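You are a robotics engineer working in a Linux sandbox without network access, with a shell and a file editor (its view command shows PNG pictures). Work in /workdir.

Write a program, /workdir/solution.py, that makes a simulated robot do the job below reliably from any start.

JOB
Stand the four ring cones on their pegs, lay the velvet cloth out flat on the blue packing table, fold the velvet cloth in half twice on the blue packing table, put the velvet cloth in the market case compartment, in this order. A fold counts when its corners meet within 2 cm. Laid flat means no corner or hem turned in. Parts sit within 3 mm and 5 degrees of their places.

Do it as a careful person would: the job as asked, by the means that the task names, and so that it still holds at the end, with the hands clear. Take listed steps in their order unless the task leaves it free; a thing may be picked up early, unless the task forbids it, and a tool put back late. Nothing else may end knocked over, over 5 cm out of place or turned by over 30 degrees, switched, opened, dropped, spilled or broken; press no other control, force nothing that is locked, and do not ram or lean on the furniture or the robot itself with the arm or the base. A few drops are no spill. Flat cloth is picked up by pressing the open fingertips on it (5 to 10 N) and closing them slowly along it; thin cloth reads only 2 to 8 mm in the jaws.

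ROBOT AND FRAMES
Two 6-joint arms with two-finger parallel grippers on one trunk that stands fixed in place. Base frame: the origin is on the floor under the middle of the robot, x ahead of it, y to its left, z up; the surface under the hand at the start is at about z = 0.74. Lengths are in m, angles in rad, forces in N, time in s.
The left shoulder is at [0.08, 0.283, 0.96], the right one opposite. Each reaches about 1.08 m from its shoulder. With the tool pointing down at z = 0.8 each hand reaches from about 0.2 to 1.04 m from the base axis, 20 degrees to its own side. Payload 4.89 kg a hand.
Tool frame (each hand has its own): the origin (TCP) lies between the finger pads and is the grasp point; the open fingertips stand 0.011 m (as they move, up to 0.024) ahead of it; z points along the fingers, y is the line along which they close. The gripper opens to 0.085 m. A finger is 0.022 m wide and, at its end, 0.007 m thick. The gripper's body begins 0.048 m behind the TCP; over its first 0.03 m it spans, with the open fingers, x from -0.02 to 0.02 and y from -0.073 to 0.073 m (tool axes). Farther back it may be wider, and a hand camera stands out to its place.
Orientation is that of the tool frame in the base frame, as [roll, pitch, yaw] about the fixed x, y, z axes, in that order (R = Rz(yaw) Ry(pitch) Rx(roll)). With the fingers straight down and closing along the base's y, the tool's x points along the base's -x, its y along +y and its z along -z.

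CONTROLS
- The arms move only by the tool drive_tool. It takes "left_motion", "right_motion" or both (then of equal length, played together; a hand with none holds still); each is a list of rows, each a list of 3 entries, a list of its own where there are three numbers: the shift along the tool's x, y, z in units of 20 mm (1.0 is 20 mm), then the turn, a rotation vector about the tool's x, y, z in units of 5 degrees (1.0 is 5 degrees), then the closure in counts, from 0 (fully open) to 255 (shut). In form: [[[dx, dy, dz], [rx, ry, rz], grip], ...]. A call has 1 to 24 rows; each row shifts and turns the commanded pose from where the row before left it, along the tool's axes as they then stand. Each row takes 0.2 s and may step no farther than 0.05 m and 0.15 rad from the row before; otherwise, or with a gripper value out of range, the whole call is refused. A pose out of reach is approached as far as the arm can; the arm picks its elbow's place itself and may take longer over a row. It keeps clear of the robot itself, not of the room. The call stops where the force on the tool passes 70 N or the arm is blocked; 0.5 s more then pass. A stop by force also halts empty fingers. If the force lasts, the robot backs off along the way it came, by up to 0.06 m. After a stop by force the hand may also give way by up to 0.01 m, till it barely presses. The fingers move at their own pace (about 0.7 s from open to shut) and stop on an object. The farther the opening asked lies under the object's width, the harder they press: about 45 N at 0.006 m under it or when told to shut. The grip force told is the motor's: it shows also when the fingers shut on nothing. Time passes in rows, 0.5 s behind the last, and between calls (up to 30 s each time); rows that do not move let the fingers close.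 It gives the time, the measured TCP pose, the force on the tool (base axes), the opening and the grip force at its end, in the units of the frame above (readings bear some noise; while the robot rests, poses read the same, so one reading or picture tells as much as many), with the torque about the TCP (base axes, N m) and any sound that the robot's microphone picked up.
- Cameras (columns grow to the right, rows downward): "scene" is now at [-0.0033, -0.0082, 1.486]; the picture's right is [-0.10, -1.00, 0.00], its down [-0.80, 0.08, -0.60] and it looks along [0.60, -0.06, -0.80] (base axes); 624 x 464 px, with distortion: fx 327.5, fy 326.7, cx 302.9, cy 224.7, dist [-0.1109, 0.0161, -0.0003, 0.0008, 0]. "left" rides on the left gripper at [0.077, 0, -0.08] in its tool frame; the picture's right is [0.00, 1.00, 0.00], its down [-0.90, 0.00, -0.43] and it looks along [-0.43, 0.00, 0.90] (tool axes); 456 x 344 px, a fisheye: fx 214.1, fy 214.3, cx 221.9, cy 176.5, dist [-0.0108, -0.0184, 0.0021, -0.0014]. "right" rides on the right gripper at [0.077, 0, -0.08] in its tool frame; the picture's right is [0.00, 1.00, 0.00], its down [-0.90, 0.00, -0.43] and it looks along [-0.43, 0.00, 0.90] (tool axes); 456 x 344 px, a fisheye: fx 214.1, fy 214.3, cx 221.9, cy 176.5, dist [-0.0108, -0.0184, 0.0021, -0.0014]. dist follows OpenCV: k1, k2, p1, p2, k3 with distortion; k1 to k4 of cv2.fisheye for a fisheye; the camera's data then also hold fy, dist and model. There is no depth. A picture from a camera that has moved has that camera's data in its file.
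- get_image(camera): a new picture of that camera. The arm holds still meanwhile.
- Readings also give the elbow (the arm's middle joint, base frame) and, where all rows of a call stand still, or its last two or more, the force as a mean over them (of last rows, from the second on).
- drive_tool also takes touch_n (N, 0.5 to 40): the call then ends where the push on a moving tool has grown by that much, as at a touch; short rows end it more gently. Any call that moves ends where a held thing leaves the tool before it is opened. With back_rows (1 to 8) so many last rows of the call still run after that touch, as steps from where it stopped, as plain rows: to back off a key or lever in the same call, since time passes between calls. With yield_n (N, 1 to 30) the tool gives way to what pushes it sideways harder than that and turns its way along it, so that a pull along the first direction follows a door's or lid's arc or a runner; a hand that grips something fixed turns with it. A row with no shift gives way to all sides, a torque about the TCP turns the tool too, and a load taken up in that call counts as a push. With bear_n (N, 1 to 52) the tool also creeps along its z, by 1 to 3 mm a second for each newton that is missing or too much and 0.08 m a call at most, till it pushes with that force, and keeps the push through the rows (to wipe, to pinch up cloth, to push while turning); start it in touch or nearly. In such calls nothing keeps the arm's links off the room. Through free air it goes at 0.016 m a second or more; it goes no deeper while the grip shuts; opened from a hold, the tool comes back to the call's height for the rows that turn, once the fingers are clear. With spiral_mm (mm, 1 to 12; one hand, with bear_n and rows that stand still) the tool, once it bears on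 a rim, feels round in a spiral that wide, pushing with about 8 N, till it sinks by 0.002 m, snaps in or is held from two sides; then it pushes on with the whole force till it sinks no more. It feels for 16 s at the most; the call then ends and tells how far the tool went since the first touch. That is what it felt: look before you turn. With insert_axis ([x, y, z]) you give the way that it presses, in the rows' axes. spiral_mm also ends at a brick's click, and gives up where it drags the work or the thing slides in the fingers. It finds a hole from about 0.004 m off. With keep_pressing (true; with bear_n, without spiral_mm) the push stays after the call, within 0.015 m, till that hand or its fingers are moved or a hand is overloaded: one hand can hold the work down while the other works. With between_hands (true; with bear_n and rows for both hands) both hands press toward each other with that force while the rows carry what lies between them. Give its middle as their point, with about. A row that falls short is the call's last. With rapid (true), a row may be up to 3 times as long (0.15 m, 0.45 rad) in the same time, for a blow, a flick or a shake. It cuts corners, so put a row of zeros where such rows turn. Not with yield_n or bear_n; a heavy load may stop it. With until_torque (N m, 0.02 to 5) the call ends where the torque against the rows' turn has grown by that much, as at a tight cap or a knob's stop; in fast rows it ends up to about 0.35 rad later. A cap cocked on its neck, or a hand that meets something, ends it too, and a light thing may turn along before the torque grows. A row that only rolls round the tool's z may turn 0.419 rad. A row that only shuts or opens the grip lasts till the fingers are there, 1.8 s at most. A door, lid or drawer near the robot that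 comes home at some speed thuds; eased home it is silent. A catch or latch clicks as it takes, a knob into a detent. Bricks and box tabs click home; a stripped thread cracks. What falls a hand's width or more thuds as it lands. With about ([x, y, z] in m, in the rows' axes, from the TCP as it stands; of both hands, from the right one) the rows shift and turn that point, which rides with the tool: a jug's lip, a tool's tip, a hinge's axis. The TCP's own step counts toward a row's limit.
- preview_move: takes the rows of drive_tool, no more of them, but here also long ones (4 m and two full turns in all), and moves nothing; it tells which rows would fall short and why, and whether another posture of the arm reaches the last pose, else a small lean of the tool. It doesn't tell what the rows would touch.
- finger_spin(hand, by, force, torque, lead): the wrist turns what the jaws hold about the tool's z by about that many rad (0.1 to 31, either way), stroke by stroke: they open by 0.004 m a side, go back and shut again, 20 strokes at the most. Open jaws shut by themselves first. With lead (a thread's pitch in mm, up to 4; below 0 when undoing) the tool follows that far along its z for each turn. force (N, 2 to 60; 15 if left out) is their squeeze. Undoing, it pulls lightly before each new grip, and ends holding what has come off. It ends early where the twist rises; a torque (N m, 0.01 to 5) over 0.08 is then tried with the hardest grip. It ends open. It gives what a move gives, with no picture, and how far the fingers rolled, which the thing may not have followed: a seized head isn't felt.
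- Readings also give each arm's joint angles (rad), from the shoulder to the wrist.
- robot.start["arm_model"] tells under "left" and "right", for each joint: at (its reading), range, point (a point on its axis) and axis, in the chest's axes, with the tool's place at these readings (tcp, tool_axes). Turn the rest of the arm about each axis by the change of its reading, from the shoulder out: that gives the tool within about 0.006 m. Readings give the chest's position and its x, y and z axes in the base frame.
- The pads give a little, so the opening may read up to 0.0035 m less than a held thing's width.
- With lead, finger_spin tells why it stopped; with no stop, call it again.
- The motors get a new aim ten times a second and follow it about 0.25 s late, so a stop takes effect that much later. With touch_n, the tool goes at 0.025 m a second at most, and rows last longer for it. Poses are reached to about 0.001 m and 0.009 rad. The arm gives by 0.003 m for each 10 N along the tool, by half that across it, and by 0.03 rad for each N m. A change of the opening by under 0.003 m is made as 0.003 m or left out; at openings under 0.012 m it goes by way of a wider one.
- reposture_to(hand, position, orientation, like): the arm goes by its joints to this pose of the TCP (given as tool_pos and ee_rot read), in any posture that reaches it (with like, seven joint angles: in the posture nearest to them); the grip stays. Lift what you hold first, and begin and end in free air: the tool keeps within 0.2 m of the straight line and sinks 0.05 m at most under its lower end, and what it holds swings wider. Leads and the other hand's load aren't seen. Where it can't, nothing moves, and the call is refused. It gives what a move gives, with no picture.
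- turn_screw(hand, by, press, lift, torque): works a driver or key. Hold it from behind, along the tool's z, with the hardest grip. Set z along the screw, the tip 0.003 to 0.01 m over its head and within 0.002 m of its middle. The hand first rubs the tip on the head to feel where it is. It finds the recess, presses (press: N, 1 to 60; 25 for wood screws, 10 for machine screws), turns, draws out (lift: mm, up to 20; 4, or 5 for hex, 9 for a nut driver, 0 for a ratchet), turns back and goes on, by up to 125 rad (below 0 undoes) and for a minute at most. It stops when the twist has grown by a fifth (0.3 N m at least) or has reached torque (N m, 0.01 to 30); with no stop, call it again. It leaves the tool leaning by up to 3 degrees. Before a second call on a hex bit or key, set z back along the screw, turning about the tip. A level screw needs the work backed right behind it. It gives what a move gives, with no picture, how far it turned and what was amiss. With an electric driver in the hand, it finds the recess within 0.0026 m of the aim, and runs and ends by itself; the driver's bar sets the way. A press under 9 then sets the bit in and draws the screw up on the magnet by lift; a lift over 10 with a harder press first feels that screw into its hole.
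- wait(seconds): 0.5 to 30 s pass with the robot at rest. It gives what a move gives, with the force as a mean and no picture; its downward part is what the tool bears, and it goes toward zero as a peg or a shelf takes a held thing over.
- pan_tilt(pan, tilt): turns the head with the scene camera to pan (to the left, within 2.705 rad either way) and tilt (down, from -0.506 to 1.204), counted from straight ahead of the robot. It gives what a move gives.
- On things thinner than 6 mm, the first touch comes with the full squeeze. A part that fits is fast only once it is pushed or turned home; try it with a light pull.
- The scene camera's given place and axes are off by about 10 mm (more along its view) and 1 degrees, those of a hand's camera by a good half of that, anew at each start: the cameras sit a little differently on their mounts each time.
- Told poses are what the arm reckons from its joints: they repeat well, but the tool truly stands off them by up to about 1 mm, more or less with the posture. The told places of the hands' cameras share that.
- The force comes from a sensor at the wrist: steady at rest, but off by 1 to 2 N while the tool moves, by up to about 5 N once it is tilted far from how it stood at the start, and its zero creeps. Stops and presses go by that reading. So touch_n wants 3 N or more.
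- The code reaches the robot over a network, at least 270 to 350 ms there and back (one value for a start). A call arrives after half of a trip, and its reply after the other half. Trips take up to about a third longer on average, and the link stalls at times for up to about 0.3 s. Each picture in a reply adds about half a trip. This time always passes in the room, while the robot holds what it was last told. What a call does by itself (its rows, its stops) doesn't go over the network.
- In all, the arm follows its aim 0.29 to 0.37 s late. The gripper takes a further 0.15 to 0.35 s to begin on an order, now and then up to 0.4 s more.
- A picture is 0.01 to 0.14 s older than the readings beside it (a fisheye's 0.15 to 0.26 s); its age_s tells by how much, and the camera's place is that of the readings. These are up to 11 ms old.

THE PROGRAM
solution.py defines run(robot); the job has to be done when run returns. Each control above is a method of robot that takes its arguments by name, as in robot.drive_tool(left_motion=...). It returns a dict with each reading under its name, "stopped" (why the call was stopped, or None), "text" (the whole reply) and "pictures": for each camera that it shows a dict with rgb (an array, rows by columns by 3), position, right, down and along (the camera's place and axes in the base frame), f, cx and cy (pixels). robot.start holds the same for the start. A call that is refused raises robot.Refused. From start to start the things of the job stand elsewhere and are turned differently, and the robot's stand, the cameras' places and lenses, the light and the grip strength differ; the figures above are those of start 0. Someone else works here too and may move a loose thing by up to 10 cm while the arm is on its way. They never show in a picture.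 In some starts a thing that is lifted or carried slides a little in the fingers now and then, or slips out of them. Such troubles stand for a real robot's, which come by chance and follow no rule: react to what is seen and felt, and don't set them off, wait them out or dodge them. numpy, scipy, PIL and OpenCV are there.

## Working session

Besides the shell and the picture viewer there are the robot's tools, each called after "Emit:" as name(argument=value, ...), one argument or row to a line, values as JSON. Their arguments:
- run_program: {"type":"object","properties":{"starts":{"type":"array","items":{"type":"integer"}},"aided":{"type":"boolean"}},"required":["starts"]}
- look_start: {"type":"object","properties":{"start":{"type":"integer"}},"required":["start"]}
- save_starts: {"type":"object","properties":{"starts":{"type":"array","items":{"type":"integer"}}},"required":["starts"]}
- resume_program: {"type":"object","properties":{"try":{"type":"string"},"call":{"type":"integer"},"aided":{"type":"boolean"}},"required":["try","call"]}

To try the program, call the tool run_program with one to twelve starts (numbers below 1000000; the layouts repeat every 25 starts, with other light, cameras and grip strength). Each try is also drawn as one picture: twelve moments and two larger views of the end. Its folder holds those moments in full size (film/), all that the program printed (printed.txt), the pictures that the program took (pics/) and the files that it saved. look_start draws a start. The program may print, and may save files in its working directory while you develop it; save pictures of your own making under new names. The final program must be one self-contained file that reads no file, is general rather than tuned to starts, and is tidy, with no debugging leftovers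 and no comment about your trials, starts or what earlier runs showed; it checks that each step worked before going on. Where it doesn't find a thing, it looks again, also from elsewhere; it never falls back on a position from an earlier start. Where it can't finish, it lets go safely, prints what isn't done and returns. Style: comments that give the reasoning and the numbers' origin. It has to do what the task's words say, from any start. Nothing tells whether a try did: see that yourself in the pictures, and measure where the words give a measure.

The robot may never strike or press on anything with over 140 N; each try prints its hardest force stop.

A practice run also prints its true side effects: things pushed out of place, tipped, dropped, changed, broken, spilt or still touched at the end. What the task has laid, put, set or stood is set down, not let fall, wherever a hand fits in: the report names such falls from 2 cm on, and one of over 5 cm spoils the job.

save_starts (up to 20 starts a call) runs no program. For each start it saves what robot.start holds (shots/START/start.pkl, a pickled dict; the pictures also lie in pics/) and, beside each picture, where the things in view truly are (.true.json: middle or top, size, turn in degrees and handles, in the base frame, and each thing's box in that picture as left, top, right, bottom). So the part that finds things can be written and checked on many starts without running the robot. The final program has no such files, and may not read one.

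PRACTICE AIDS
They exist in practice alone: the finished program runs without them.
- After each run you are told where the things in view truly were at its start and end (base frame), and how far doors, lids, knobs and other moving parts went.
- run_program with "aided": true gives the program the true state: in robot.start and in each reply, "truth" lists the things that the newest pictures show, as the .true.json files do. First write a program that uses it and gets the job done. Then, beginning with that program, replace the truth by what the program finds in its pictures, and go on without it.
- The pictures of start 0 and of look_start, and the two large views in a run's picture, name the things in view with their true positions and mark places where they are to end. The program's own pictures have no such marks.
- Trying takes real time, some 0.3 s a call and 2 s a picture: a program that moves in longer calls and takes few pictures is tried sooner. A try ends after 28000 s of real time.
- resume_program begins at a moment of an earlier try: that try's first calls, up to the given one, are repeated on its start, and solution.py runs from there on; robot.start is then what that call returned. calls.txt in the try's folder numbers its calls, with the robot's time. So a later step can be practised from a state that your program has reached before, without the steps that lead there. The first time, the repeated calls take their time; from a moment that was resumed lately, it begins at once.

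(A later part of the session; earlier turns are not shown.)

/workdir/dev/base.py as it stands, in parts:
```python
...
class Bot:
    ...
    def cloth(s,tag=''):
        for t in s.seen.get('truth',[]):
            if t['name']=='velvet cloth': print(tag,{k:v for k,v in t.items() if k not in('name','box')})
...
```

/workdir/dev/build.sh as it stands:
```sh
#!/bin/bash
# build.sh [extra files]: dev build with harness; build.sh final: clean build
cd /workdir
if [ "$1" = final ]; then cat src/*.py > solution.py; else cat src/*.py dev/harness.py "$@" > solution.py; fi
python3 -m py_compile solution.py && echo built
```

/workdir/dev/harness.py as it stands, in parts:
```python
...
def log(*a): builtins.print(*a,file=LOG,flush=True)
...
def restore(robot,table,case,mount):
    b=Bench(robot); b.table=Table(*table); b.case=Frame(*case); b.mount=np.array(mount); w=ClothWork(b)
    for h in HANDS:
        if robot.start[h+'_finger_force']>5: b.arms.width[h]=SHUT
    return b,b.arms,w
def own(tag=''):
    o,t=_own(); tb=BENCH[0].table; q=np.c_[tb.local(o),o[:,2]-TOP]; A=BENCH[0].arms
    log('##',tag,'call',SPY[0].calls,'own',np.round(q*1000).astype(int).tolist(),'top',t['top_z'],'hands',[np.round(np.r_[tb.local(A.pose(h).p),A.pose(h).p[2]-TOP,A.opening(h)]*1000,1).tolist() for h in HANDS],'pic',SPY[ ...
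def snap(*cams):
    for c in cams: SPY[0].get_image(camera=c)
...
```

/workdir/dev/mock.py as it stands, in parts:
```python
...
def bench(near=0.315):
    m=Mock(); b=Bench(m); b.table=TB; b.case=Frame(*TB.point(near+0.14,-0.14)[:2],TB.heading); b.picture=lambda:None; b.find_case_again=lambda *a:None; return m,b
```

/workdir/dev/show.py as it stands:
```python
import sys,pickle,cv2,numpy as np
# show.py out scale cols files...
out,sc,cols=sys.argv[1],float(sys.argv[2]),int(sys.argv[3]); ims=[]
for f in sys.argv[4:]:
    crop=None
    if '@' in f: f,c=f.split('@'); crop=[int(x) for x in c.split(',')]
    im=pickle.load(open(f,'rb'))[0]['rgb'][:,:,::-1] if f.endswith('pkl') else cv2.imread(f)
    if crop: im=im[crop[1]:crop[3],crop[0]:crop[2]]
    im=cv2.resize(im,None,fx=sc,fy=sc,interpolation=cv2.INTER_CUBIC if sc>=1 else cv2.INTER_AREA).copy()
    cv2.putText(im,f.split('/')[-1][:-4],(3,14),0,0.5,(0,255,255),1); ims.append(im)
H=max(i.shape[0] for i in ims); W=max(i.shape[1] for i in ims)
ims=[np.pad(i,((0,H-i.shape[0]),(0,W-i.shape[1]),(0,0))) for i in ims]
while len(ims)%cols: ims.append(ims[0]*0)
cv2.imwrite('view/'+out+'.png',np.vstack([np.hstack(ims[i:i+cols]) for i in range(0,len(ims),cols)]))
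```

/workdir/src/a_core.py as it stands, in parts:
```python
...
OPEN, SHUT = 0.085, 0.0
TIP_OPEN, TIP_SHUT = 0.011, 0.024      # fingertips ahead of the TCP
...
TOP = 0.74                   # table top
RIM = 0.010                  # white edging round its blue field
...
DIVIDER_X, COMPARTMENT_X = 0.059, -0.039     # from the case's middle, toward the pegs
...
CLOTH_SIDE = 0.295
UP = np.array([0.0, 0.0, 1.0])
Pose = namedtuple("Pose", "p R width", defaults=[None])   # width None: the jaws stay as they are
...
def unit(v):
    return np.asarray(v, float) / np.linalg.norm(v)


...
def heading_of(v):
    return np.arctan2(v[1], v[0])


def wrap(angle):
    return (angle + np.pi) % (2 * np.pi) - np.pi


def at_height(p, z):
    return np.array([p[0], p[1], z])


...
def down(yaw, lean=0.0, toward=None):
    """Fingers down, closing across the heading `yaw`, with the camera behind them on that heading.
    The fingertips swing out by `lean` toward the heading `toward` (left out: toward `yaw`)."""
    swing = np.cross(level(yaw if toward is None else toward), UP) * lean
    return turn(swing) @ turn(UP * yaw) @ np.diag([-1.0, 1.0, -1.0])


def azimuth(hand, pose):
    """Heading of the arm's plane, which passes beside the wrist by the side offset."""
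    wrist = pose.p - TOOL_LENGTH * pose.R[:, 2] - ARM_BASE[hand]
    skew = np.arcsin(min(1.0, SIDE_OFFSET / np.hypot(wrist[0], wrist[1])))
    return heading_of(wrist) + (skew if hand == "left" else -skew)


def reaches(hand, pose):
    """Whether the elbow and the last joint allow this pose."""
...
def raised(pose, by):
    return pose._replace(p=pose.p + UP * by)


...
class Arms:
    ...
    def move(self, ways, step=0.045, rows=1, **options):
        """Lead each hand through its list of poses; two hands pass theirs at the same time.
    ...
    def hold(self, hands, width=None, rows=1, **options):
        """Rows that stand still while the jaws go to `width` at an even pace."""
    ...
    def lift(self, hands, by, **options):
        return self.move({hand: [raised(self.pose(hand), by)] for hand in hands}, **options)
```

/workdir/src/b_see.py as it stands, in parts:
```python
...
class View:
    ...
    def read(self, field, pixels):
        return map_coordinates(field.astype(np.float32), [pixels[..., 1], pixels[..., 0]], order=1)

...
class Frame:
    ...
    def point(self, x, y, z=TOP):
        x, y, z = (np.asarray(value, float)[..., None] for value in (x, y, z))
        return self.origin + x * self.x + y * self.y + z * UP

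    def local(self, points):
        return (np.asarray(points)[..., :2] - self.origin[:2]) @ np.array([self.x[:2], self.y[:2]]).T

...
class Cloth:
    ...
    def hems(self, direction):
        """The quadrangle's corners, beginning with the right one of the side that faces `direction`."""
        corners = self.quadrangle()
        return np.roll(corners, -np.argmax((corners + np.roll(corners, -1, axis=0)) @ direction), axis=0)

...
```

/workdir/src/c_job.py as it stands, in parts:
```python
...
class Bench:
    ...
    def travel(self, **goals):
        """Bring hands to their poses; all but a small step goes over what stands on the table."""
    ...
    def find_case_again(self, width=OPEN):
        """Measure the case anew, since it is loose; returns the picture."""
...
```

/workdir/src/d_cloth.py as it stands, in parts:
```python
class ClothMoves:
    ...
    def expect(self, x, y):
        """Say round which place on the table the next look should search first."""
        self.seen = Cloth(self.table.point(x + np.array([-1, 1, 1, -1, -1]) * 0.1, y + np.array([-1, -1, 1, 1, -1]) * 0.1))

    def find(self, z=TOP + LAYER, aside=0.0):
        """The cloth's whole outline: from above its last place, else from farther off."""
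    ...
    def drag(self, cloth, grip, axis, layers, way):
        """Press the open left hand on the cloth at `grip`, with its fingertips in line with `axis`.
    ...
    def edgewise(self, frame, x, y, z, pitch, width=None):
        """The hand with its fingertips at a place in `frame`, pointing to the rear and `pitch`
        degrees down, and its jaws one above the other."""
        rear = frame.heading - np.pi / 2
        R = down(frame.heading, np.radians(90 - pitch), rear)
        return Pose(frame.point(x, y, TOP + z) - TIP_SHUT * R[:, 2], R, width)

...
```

View /workdir/view/a.png

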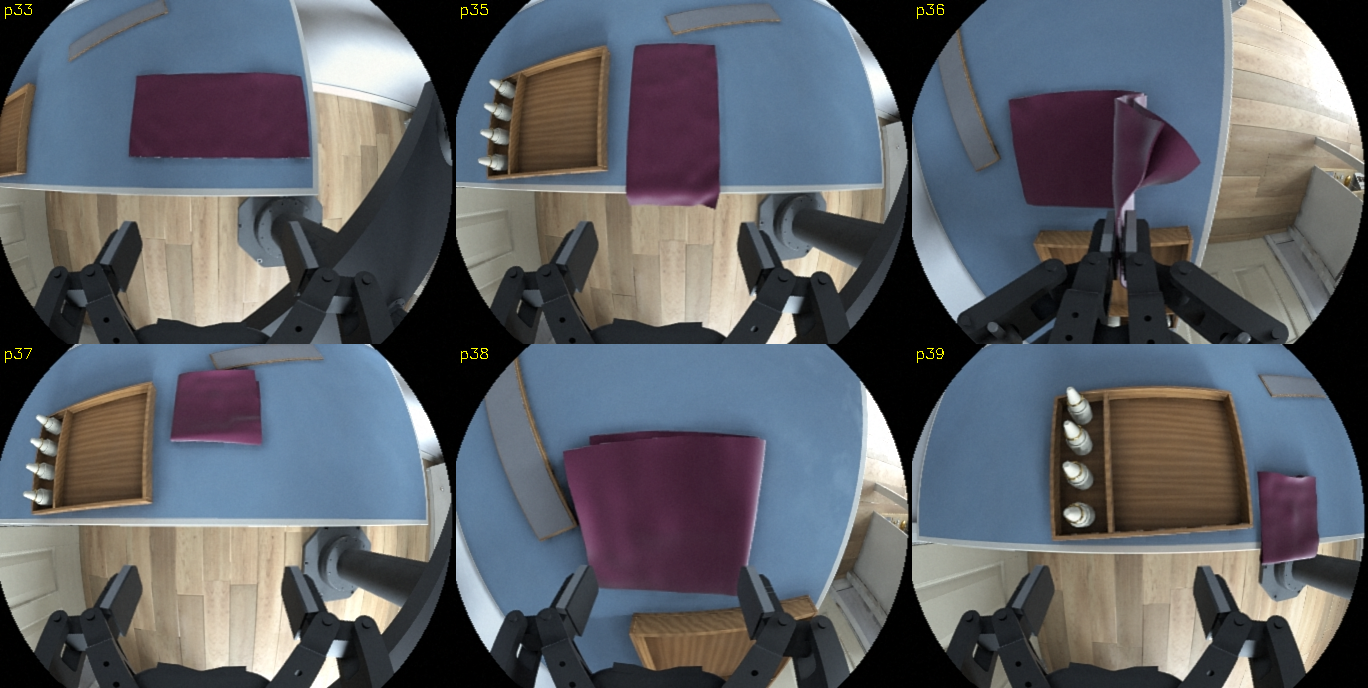

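```bash
cd /workdir
grep '^## case \[' runs/030_start22/log.txt | tail -5
cat > dev/x6.py <<'E'
def side(b): snap('right')
def grip_edge(w,x,jut,layers,width):
    A,T=w.arms,w.table; y=RIM+0.0025; mid=layers*0.0012
    w.bench.travel(left=w.edgewise(T,x,y+0.02,0.1,70,width))
    A.move({'left':[w.edgewise(T,x,y+0.04,mid-0.005,5)]},step=0.03)
    A.move({'left':[w.edgewise(T,x,y,mid-0.005,5)]},step=0.01,touch_n=5); own('in')
    A.move({'left':[raised(A.pose('left'),0.004)._replace(width=0.014)]},rows=4); A.hold(['left'],SHUT); own('gripped'); log('## g',A.now['left_finger_force'])
def dev_run(robot):
    b,A,w=restore(robot,[0.262,-0.0489,0.7904],[0.8817,0.395,0.8491],[0.007,-0.0013,-0.0041,0.0123,0.0006,0.0008]); T=b.table
    JUT=0.021; X=0.5
    w.expect(0.16,-0.12); cloth=w.find(TOP+0.003)
    a,bb,c,d=cloth.hems(T.x); middle,axis=(a+bb+c+d)/4,(a+bb-c-d)/2
    crease=RIM+JUT-np.linalg.norm(axis)/2
    w.drag(cloth,middle,unit(axis),2,[T.point(x,crease) for x in (T.local(middle)[0],X)])
    b.travel(right=Pose(T.point(0.29,-0.13,TOP+0.07),down(T.heading,0.8),OPEN))
    w.expect(X,crease); cloth=w.find(TOP+0.003); side(b)
    grip_edge(w,X,JUT,2,0.04); side(b)
    def arc(deg,cy,r,x=X):
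        an=np.radians(deg)
        for pitch in range(min(deg,135),0,-1):
            pose=w.edgewise(T,x,cy+r*np.cos(an),0.003+0.004*deg/180+r*np.sin(an),pitch)
            pose=pose._replace(p=pose.p-0.011*pose.R[:,2])
            if reaches('left',pose): return pose
    r=0.118
    A.move({'left':[arc(g,crease,r) for g in range(5,46,5)]},step=0.02); own('45'); side(b)
    A.move({'left':[arc(g,crease,r) for g in range(50,91,5)]},step=0.02); own('90'); side(b); snap('left')
E
dev/build.sh dev/x6.py
```

```text
## case [0.6603 0.1676 0.8431] table [ 0.262  -0.0489  0.7904] mount [ 0.007  -0.0013 -0.0041  0.0123  0.0006  0.0008] pic 21
## case [0.8814 0.3951 0.848 ] table [ 0.262  -0.0489  0.7904] mount [ 0.007  -0.0013 -0.0041  0.0123  0.0006  0.0008] pic 27
## case [0.8816 0.3951 0.8479] table [ 0.262  -0.0489  0.7904] mount [ 0.007  -0.0013 -0.0041  0.0123  0.0006  0.0008] pic 40
## case [0.8817 0.395  0.8491] table [ 0.262  -0.0489  0.7904] mount [ 0.007  -0.0013 -0.0041  0.0123  0.0006  0.0008] pic 42
## case [0.6134 0.1281 0.856 ] table [ 0.262  -0.0489  0.7904] mount [ 0.007  -0.0013 -0.0041  0.0123  0.0006  0.0008] pic 43
built
```

Emit:
resume_program(
  try="030_start22",
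  call=148,
  aided=true,
)

```text
start 22: the program ran to its end; ended at 416 s after 26 calls; force stops 0; side effects: velvet cloth is still touched; picture: runs/031_start22/film.png
truly, at the start (base frame, m): market case middle [0.617, 0.123, 0.756], turned -133.0 degrees; ring cone middle [0.825, 0.072, 0.786], turned 154.0 degrees; ring cone middle [0.797, 0.015, 0.786], turned 154.0 degrees; ring cone middle [0.769, -0.043, 0.786], turned 154.0 degrees; ring cone middle [0.741, -0.1, 0.786], turned 154.0 degrees; velvet cloth middle [0.949, 0.301, 0.755], its own corners [[0.97, 0.364, 0.741], [0.883, 0.323, 0.741], [0.879, 0.163, 0.741], [1.029, 0.34, 0.741]], 35% lying open; blue packing table top [0.902, 0.23, 0.74], turned 135.0 degrees; market case compartment top [0.59, 0.094, 0.746], turned -133.0 degrees; grey cone board middle [0.783, -0.014, 0.743], turned -116.0 degrees
truly, at the end (base frame, m): market case middle [0.881, 0.396, 0.756], turned -132.0 degrees; ring cone middle [0.888, 0.521, 0.786], turned -177.0 degrees; ring cone middle [0.927, 0.486, 0.786], turned -178.0 degrees; ring cone middle [0.966, 0.452, 0.786], turned -177.0 degrees; ring cone middle [1.004, 0.417, 0.786], turned 163.0 degrees; velvet cloth middle [0.72, 0.196, 0.781], its own corners [[0.637, 0.233, 0.882], [0.743, 0.069, 0.742], [0.746, 0.066, 0.745], [0.634, 0.205, 0.872]], 29% lying open; blue packing table top [0.902, 0.23, 0.74], turned 135.0 degrees; market case compartment top [0.855, 0.366, 0.746], turned -132.0 degrees; grey cone board middle [0.783, -0.014, 0.743], turned -116.0 degrees
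```

```bash
cd /workdir; grep '^##' runs/031_start22/log.txt | sed 's/, /,/g' | cut -c1-220; python3 dev/show.py a 1.3 3 runs/031_start22/p0{3,4,5,6,7}.pkl
```

```text
## find call 3 own [[308,-50,1],[12,-48,2],[7,-47,4],[302,-52,12]] open 0.52 top 0.752 quad [[308,-46],[7,-44],[11,-198],[306,-191]] sides [301,153,295,145] miss 0.003 area 0.0443 pic 0
## drag call 11 own [[429,32,-5],[422,-260,2],[421,-264,5],[429,26,11]] open 0.51 top 0.751 
## find call 14 own [[429,32,-5],[422,-260,2],[421,-264,5],[429,26,11]] open 0.51 top 0.751 quad [[575,9],[427,9],[423,-267],[570,-268]] sides [147,276,147,277] miss 0.019 area 0.0406 pic 2
## in call 18 own [[429,32,-5],[422,-260,2],[421,-264,5],[429,26,11]] top 0.751 hands [[500.5,36.2,-0.2,39.4],[288.7,-128.4,69.0,84.7]] pic 4
## gripped call 20 own [[429,33,-4],[422,-260,2],[421,-264,5],[430,26,11]] top 0.751 hands [[500.7,36.2,3.5,2.4],[288.6,-128.4,69.0,84.7]] pic 4
## g 34.6
## 45 call 22 own [[468,19,63],[422,-259,2],[422,-263,5],[451,12,69]] top 0.851 hands [[499.1,-9.4,112.5,2.4],[288.6,-128.4,69.0,84.7]] pic 5
## 90 call 24 own [[463,-68,142],[422,-259,2],[422,-263,5],[436,-93,134]] top 0.895 hands [[500.0,-118.2,157.9,2.4],[288.6,-128.5,69.0,84.7]] pic 6
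## real 169 t 414.8
```

View /workdir/view/a.png

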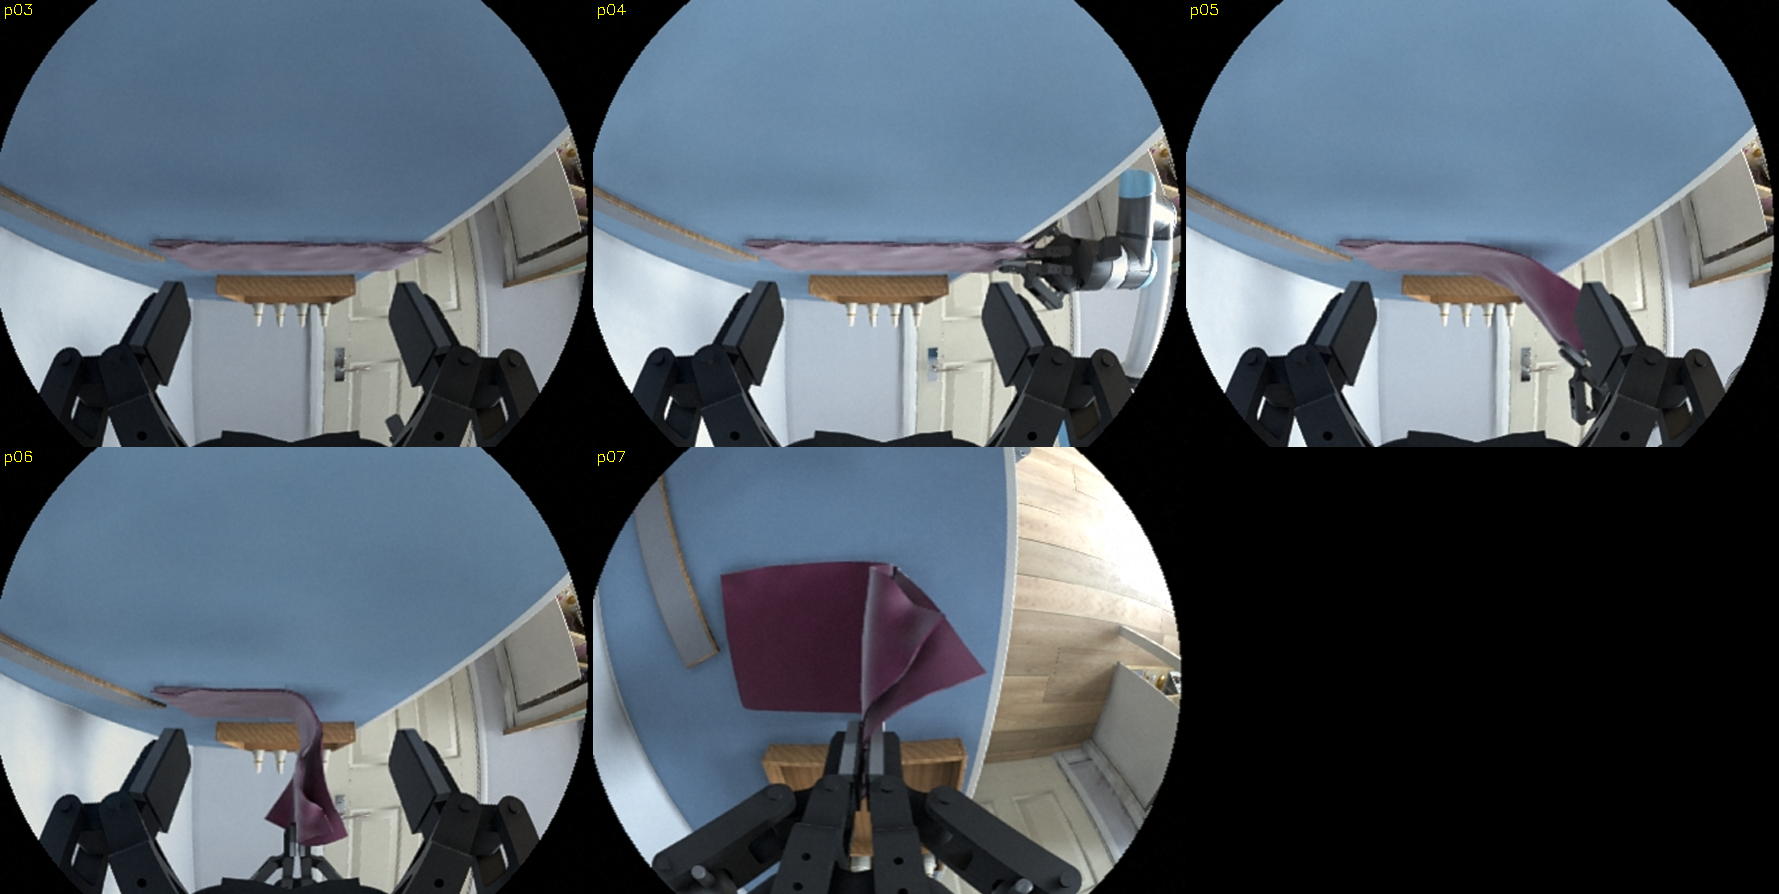

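```bash
cd /workdir && cat > dev/x6.py <<'E'
def side(b): snap('right')
def grip_edge(w,x,layers,width):
    A,T=w.arms,w.table; y=RIM+0.0025; mid=layers*0.0012
    w.bench.travel(left=w.edgewise(T,x,y+0.02,0.1,70,width))
    A.move({'left':[w.edgewise(T,x,y+0.04,mid-0.005,5)]},step=0.03)
    A.move({'left':[w.edgewise(T,x,y,mid-0.005,5)]},step=0.01,touch_n=5); own('in')
    A.move({'left':[raised(A.pose('left'),0.004)._replace(width=0.014)]},rows=4); A.hold(['left'],SHUT); own('gripped'); log('## g',A.now['left_finger_force'])
def drag2(w,cloth,grip,axis,layers,way,spin):
    A=w.arms; T=w.table
    yaw=heading_of(axis)-np.pi/2; turn_by=wrap(T.heading-yaw) if spin is None else spin
    plane=azimuth('left',Pose(grip,down(yaw)))
    yaw=min((yaw,yaw+np.pi),key=lambda y:abs(wrap(y+turn_by/2-plane)))
    start=Pose(at_height(grip,TOP+TIP_OPEN+layers*0.003),down(yaw),OPEN)
    w.bench.travel(left=raised(start,0.06)); A.move({'left':[start]},step=0.015); A.hold(['left'],rows=5,bear_n=4); z=A.pose('left').p[2]
    A.move({'left':[Pose(at_height(p,z),down(yaw+turn_by)) for p in way]},step=0.012,bear_n=4); A.lift(['left'],0.05,step=0.02); own('dragged')
def fold2(b,A,w,SIDE,OFF,P1,SLACK,JUT=0.021,X=0.5):
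    T=b.table
    w.expect(0.16,-0.12); cloth=w.find(TOP+0.003)
    a,bb,c,d=cloth.hems(SIDE*T.x); middle,axis=(a+bb+c+d)/4,(a+bb-c-d)/2
    crease=RIM+JUT-np.linalg.norm(axis)/2; xm=X+SIDE*(CLOTH_SIDE/4-OFF)
    drag2(w,cloth,middle,unit(axis),2,[T.point(x,crease) for x in (T.local(middle)[0],xm)],None)
    b.travel(right=Pose(T.point(0.27,-0.15,TOP+0.07),down(T.heading,0.8),OPEN))
    grip_edge(w,X,2,0.04)
    def held(y,z,most):
        for pitch in range(int(most),0,-1):
            pose=w.edgewise(T,X,crease+y,z,pitch); pose=pose._replace(p=pose.p-(0.0295-JUT+0.0025)*pose.R[:,2])
            if reaches('left',pose): return pose
    r=0.118
    zs=np.r_[np.linspace(0.008,0.11,12),r-0.003,r]
    up=[held((r**P1-z**P1)**(1/P1),0.003+z,min(90,5+85*z/0.05)) for z in zs]
    A.move({'left':up[:6]},step=0.02); own('45'); side(b)
    A.move({'left':up[6:]},step=0.02); own('90'); side(b); snap('left')
    dn=[held((r-SLACK)*np.cos(np.radians(g)),0.003+0.005*(g-90)/90+r*np.sin(np.radians(g)),min(g,135)) for g in range(95,181,5)]
    A.move({'left':dn[:12]},step=0.02); own('150'); side(b)
    A.move({'left':dn[12:]},step=0.02); own('180'); side(b)
    A.hold(['left'],0.016,rows=2); own('open')
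    p=A.pose('left'); A.move({'left':[Pose(p.p-0.03*p.R[:,2],p.R),Pose(p.p-0.03*p.R[:,2]+0.04*UP,p.R)]},step=0.01); own('away'); side(b)
    w.expect(xm,crease-0.07); return w.find(TOP+0.009)
def stow2(b,A,w,cloth,SIDE,OFF,JUT=0.024,X=0.5):
    T=b.table
    a,bb,c,d=cloth.hems(-T.y); axis=unit(a+bb-c-d); back=CLOTH_SIDE/4
    xm=X-SIDE*(CLOTH_SIDE/4-OFF); grip=(a+bb)/2-back*axis
    spin=wrap(T.heading+np.pi/2-heading_of(axis)-np.pi)+np.pi
    drag2(w,cloth,grip,axis,4,[T.point(0.47,-0.12),T.point(xm,RIM+JUT-back)],spin); side(b)
    grip_edge(w,X,4,0.046)
    way=[w.edgewise(T,X,y,z,pitch) for y,z,pitch in ((0.008,0.018,25),(-0.012,0.05,80),(-0.05,0.1,90),(-0.09,0.145,90),(-0.09,0.19,90))]
    A.move({'left':way},step=0.015); own('hang'); side(b); snap('left')
    x=COMPARTMENT_X+0.008+X-xm
    A.move({'left':[w.edgewise(b.case,x,-0.07,0.19,90),w.edgewise(b.case,x,-0.07,0.14,90)]},step=0.02); own('over'); snap('left')
    A.move({'left':[w.edgewise(b.case,x,y,z,p) for y,z,p in ((-0.05,0.115,80),(0.0,0.075,62),(0.035,0.04,52),(0.05,0.02,50))]},step=0.012); own('laid'); snap('left')
    A.hold(['left'],0.02,rows=2); own('open')
    here=A.pose('left'); A.move({'left':[Pose(here.p-k*here.R[:,2]+u*UP,here.R) for k,u in ((0.03,0.0),(0.04,0.05))]},step=0.01); own('away')
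    b.find_case_again()
E
cat > dev/x7.py <<'E'
def dev_run(robot):
    b,A,w=restore(robot,[0.262,-0.0489,0.7904],[0.8814,0.3951,0.848],[0.007,-0.0013,-0.0041,0.0123,0.0006,0.0008])
    cloth=fold2(b,A,w,-1,0.045,1.35,0.002)
    stow2(b,A,w,cloth,-1,0.06)
E
dev/build.sh dev/x6.py dev/x7.py
```

```text
built
```

Emit:
resume_program(
  try="030_start22",
  call=148,
  aided=true,
)

```text
start 22: the program ran to its end; ended at 426 s after 28 calls; force stops 0; side effects: velvet cloth is still touched; picture: runs/032_start22/film.png
truly, at the start (base frame, m): market case middle [0.617, 0.123, 0.756], turned -133.0 degrees; ring cone middle [0.825, 0.072, 0.786], turned 154.0 degrees; ring cone middle [0.797, 0.015, 0.786], turned 154.0 degrees; ring cone middle [0.769, -0.043, 0.786], turned 154.0 degrees; ring cone middle [0.741, -0.1, 0.786], turned 154.0 degrees; velvet cloth middle [0.949, 0.301, 0.755], its own corners [[0.97, 0.364, 0.741], [0.883, 0.323, 0.741], [0.879, 0.163, 0.741], [1.029, 0.34, 0.741]], 35% lying open; blue packing table top [0.902, 0.23, 0.74], turned 135.0 degrees; market case compartment top [0.59, 0.094, 0.746], turned -133.0 degrees; grey cone board middle [0.783, -0.014, 0.743], turned -116.0 degrees
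truly, at the end (base frame, m): market case middle [0.881, 0.396, 0.756], turned -132.0 degrees; ring cone middle [0.888, 0.521, 0.786], turned -177.0 degrees; ring cone middle [0.927, 0.486, 0.786], turned -178.0 degrees; ring cone middle [0.966, 0.452, 0.786], turned -177.0 degrees; ring cone middle [1.004, 0.417, 0.786], turned 163.0 degrees; velvet cloth middle [0.741, 0.146, 0.746], its own corners [[0.832, 0.146, 0.741], [0.832, 0.147, 0.773], [0.834, 0.143, 0.774], [0.827, 0.149, 0.752]], 26% lying open; blue packing table top [0.902, 0.23, 0.74], turned 135.0 degrees; market case compartment top [0.855, 0.366, 0.746], turned -132.0 degrees; grey cone board middle [0.783, -0.014, 0.743], turned -116.0 degrees
CRASH Mishap('a pose was out of reach')
```

```bash
cd /workdir; grep '^##' runs/032_start22/log.txt | sed 's/, /,/g; s/,\[[-0-9.,]*\]\] pic/] pic/' | cut -c1-200; grep '^call' runs/032_start22/log.txt | tail -1 | cut -c1-500; python3 dev/show.py a 1.3 3 runs/032_start22/p0{1,2,3,4,5}.pkl
```

```text
## find call 3 own [[308,-50,1],[12,-48,2],[7,-47,4],[302,-52,12]] open 0.52 top 0.752 quad [[308,-46],[6,-47],[11,-198],[306,-191]] sides [302,151,295,145] miss 0.004 area 0.0442 pic 0
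## dragged call 10 own [[540,-268,1],[539,31,1],[539,34,3],[537,-260,12]] top 0.752 hands [[471.2,-116.6,61.3,85.3]] pic 1
## in call 15 own [[540,-268,1],[539,31,1],[539,34,3],[537,-260,12]] top 0.752 hands [[499.5,36.2,0.2,40.1]] pic 1
## gripped call 17 own [[540,-268,1],[539,31,3],[539,34,5],[537,-260,12]] top 0.752 hands [[500.1,36.1,4.0,2.7]] pic 1
## g 34.7
## 45 call 18 own [[540,-268,1],[539,-30,88],[539,-33,89],[537,-260,12]] top 0.829 hands [[499.6,-32.7,92.5,2.4]] pic 1
## 90 call 20 own [[540,-268,1],[540,-116,150],[540,-120,151],[538,-261,12]] top 0.891 hands [[499.9,-118.0,155.1,2.4]] pic 2
## 150 call 23 own [[540,-268,1],[540,-233,92],[541,-237,90],[538,-261,12]] top 0.832 hands [[500.7,-236.1,95.2,2.4]] pic 4
## 180 call 25 own [[540,-268,1],[538,-247,41],[539,-252,39],[537,-261,14]] top 0.781 hands [[499.6,-252.9,40.6,2.4]] pic 5
## open call 27 own [[540,-268,1],[538,-268,32],[537,-271,33],[538,-262,11]] top 0.78 hands [[499.2,-253.4,41.3,16.3]] pic 6
## CRASH Traceback (most recent call last):
## real 179 t 425.4
call 28 t 425.4 {} ([0.8014, 0.1205, 0.8002], 0.0163, 0.0, [-0.9, 0.0, -1.0]) left hand out of reach, approached as far as the arm can: row 4 (row 4: joint 3 at its end (1 is at the shoulder); short by 0.006 m and 0.0 rad)
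```

View /workdir/view/a.png

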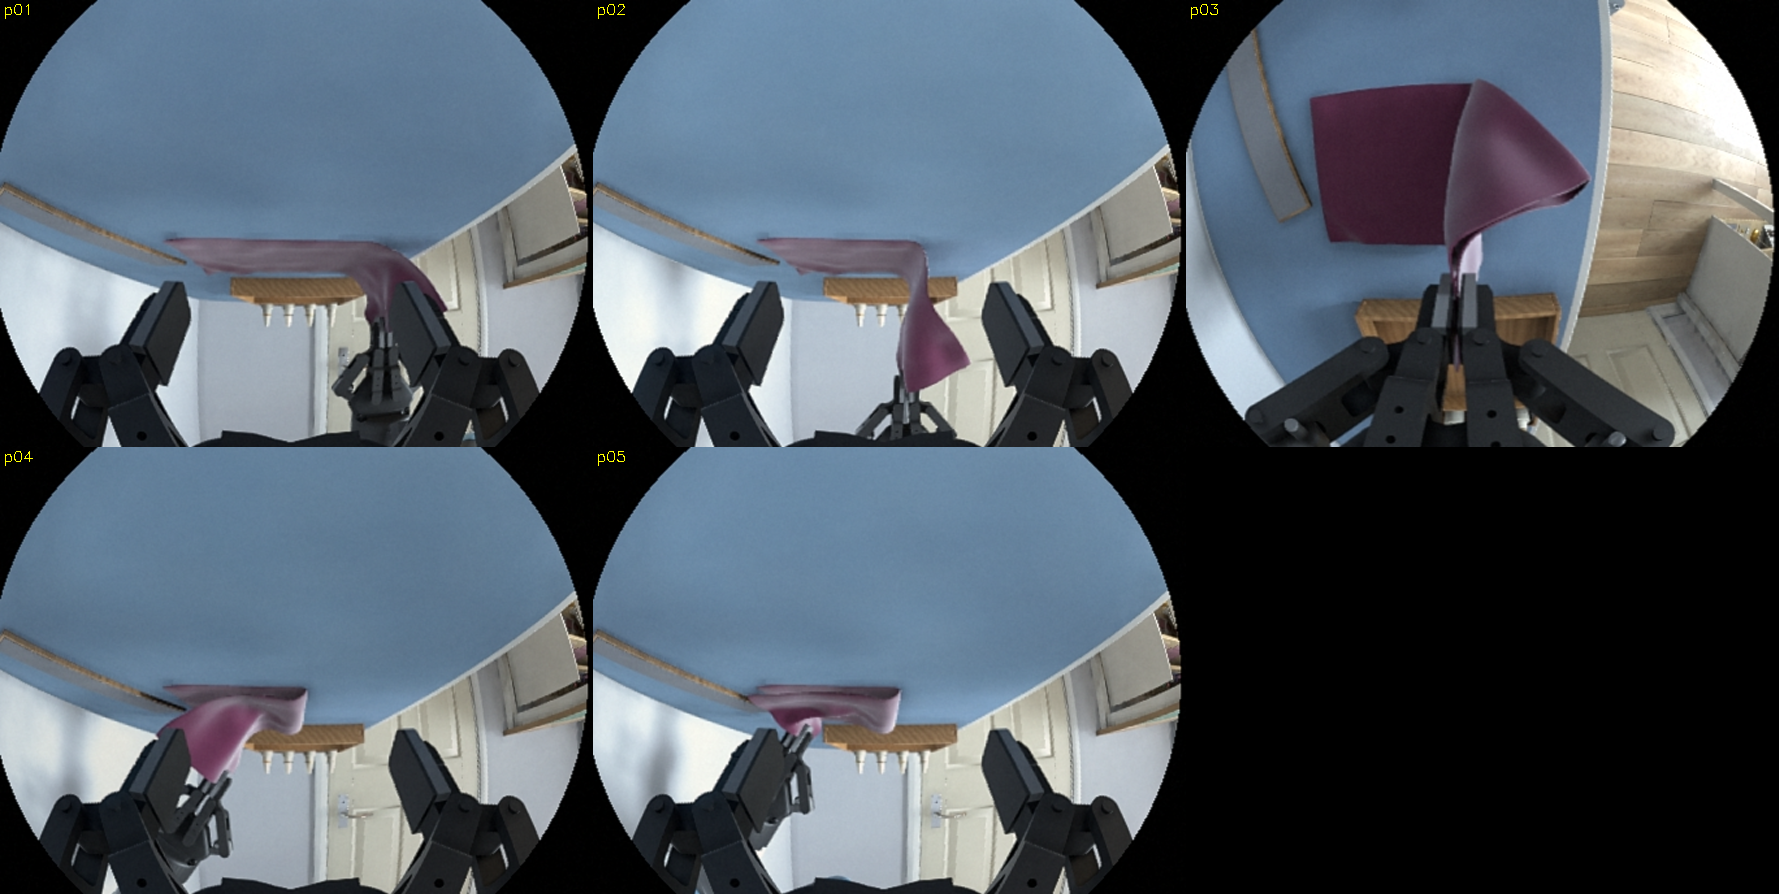

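```bash
cd /workdir && python3 - <<'E'
s=open('dev/x6.py').read()
s=s.replace("def fold2(b,A,w,SIDE,OFF,P1,SLACK,","def fold2(b,A,w,SIDE,OFF,P1,SLACK,END,")
s=s.replace("for g in range(95,181,5)]","for g in range(95,END+1,5)]")
s=s.replace("""    A.move({'left':dn[:12]},step=0.02); own('150'); side(b)
    A.move({'left':dn[12:]},step=0.02); own('180'); side(b)
    A.hold(['left'],0.016,rows=2); own('open')
    p=A.pose('left'); A.move({'left':[Pose(p.p-0.03*p.R[:,2],p.R),Pose(p.p-0.03*p.R[:,2]+0.04*UP,p.R)]},step=0.01); own('away'); side(b)
""","""    A.move({'left':dn},step=0.02); own('end'); side(b)
    A.hold(['left'],0.03,rows=2); own('open')
    p=A.pose('left'); tip=p.p+TIP_SHUT*p.R[:,2]; y=T.local(tip)[1]; z=tip[2]-TOP
    A.move({'left':[w.edgewise(T,X,y-0.035,z-0.005,100)]},step=0.008); own('back'); side(b)
    A.move({'left':[w.edgewise(T,X,y-0.035,z+0.05,90)]},step=0.02); own('away')
""")
s=s.replace("A.move({'left':up[:6]},step=0.02); own('45'); side(b)\n    A.move({'left':up[6:]},step=0.02); own('90'); side(b); snap('left')","A.move({'left':up},step=0.02); own('90')")
open('dev/x6.py','w').write(s)
E
sed -i 's/1.35,0.002)/1.35,0.0,165)/' dev/x7.py; dev/build.sh dev/x6.py dev/x7.py
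cat > dev/r.sh <<'E'
#!/bin/bash
grep '^##' /workdir/runs/$1*/log.txt | sed 's/^## //; s/, /,/g; s/,\[[-0-9.,]*\]\] pic/] pic/; s/ own / /; s/call //' | cut -c1-${2:-170}
E
chmod +x dev/r.sh
```

```text
built
```

Emit:
resume_program(
  try="030_start22",
  call=148,
  aided=true,
)

```text
start 22: the program ran to its end; ended at 487 s after 50 calls; force stops 0; side effects: none; picture: runs/033_start22/film.png
truly, at the start (base frame, m): market case middle [0.617, 0.123, 0.756], turned -133.0 degrees; ring cone middle [0.825, 0.072, 0.786], turned 154.0 degrees; ring cone middle [0.797, 0.015, 0.786], turned 154.0 degrees; ring cone middle [0.769, -0.043, 0.786], turned 154.0 degrees; ring cone middle [0.741, -0.1, 0.786], turned 154.0 degrees; velvet cloth middle [0.949, 0.301, 0.755], its own corners [[0.97, 0.364, 0.741], [0.883, 0.323, 0.741], [0.879, 0.163, 0.741], [1.029, 0.34, 0.741]], 35% lying open; blue packing table top [0.902, 0.23, 0.74], turned 135.0 degrees; market case compartment top [0.59, 0.094, 0.746], turned -133.0 degrees; grey cone board middle [0.783, -0.014, 0.743], turned -116.0 degrees
truly, at the end (base frame, m): market case middle [0.881, 0.396, 0.756], turned -132.0 degrees; ring cone middle [0.888, 0.521, 0.786], turned -177.0 degrees; ring cone middle [0.927, 0.486, 0.786], turned -178.0 degrees; ring cone middle [0.966, 0.452, 0.786], turned -177.0 degrees; ring cone middle [1.004, 0.417, 0.786], turned 163.0 degrees; velvet cloth middle [0.861, 0.369, 0.753], its own corners [[0.778, 0.393, 0.762], [0.761, 0.347, 0.749], [0.757, 0.354, 0.747], [0.778, 0.356, 0.751]], 27% lying open; blue packing table top [0.902, 0.23, 0.74], turned 135.0 degrees; market case compartment top [0.855, 0.366, 0.746], turned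 -132.0 degrees; grey cone board middle [0.783, -0.014, 0.743], turned -116.0 degrees
```

```bash
cd /workdir; dev/r.sh 033 | tail -n +4
```

```text
gripped 17 [[541,-268,1],[540,30,3],[539,34,5],[540,-261,12]] top 0.752 hands [[500.2,36.7,3.5,2.7]] pic 1
g 34.8
90 18 [[541,-268,1],[538,-117,150],[539,-119,151],[540,-261,12]] top 0.891 hands [[498.6,-119.0,156.2,2.7]] pic 1
end 19 [[541,-268,1],[540,-242,65],[541,-247,63],[540,-261,11]] top 0.805 hands [[500.5,-248.9,67.8,2.7]] pic 1
open 21 [[541,-268,1],[540,-262,52],[540,-265,52],[540,-261,11]] top 0.796 hands [[500.4,-248.7,68.5,29.9]] pic 2
back 22 [[541,-268,1],[554,-274,2],[549,-281,2],[541,-264,3]] top 0.764 hands [[500.6,-276.2,66.1,29.9]] pic 2
away 24 [[541,-268,1],[554,-274,2],[549,-281,2],[541,-264,3]] top 0.764 hands [[499.3,-272.2,120.9,29.9]] pic 3
find 26 [[541,-268,1],[554,-274,2],[549,-281,2],[541,-264,3]] open 0.28 top 0.764 quad [[550,-130],[401,-132],[396,-292],[554,-275]] sides [149,160,159,145] miss 0.014 ar
dragged 33 [[448,18,1],[427,20,4],[431,27,1],[448,14,3]] top 0.765 hands [[513.9,-40.0,63.1,85.3]] pic 4
in 37 [[448,18,1],[427,20,4],[431,27,1],[448,14,3]] top 0.765 hands [[500.0,36.8,2.0,45.9]] pic 5
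gripped 39 [[448,19,1],[427,20,3],[431,27,1],[448,14,3]] top 0.765 hands [[500.1,36.8,6.4,3.7]] pic 5
g 34.7
hang 40 [[451,-76,196],[429,-76,194],[433,-72,199],[448,-82,186]] top 0.953 hands [[499.6,-90.1,214.0,3.7]] pic 5
over 43 [[661,-189,146],[639,-198,145],[642,-191,150],[658,-197,136]] top 0.903 hands [[711.0,-200.3,164.2,3.7]] pic 7
laid 45 [[672,-52,16],[632,-78,19],[634,-70,16],[651,-83,15]] top 0.775 hands [[702.5,-65.2,38.2,3.7]] pic 8
open 47 [[672,-54,17],[633,-77,11],[635,-69,9],[651,-82,12]] top 0.772 hands [[702.8,-65.8,40.4,18.7]] pic 9
away 48 [[677,-56,22],[632,-76,9],[635,-68,7],[651,-82,11]] top 0.772 hands [[700.9,-38.6,118.7,19.7]] pic 9
case [0.8816 0.3953 0.8489] table [ 0.262  -0.0489  0.7904] mount [ 0.007  -0.0013 -0.0041  0.0123  0.0006  0.0008] pic 10
case err [ 0.5612 -0.6644] 0.6
real 389 t 486.6
```

```bash
cd /workdir && python3 dev/show.py a 1.1 4 runs/033_start22/p0{1,2,3,4,5,6,8}.pkl runs/033_start22/p10.pkl
```

```text
Traceback (most recent call last):
  File "/workdir/dev/show.py", line 7, in <module>
    im=pickle.load(open(f,'rb'))[0]['rgb'][:,:,::-1] if f.endswith('pkl') else cv2.imread(f)
                   ~~~~^^^^^^^^
FileNotFoundError: [Errno 2] No such file or directory: 'runs/033_start22/p10.pkl'
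```

View /workdir/view/a.png

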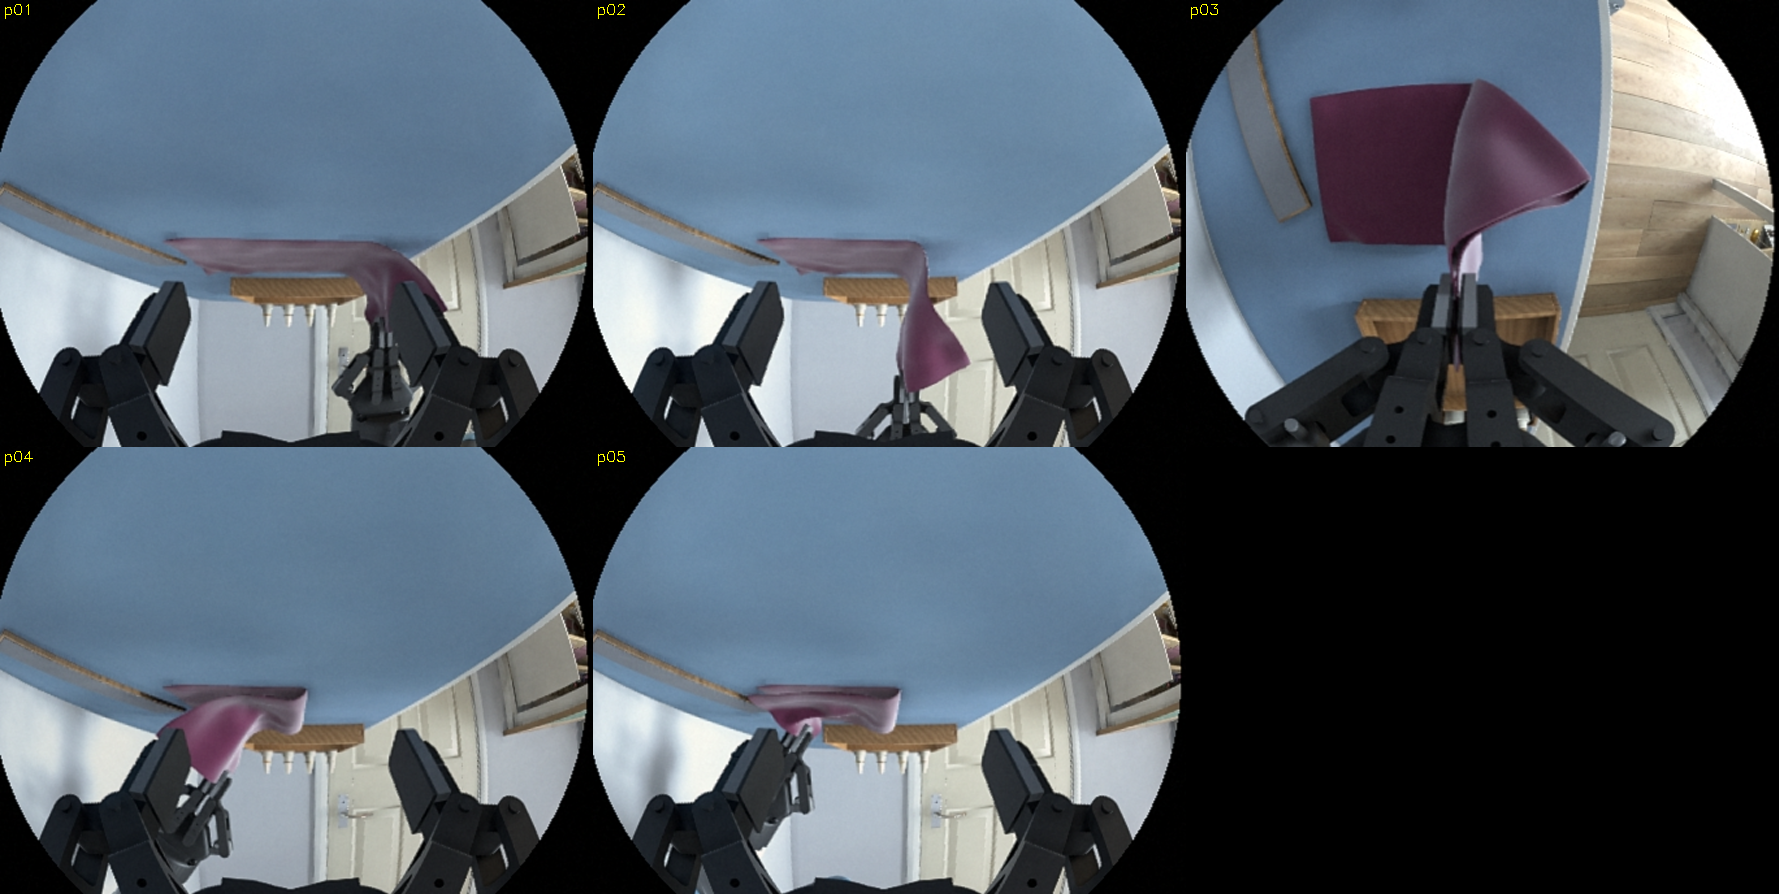

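```bash
cd /workdir && python3 dev/show.py b 1.0 4 runs/033_start22/p0{1,2,3,4,5,6,8,9}.pkl
```

```text
(no output)
```

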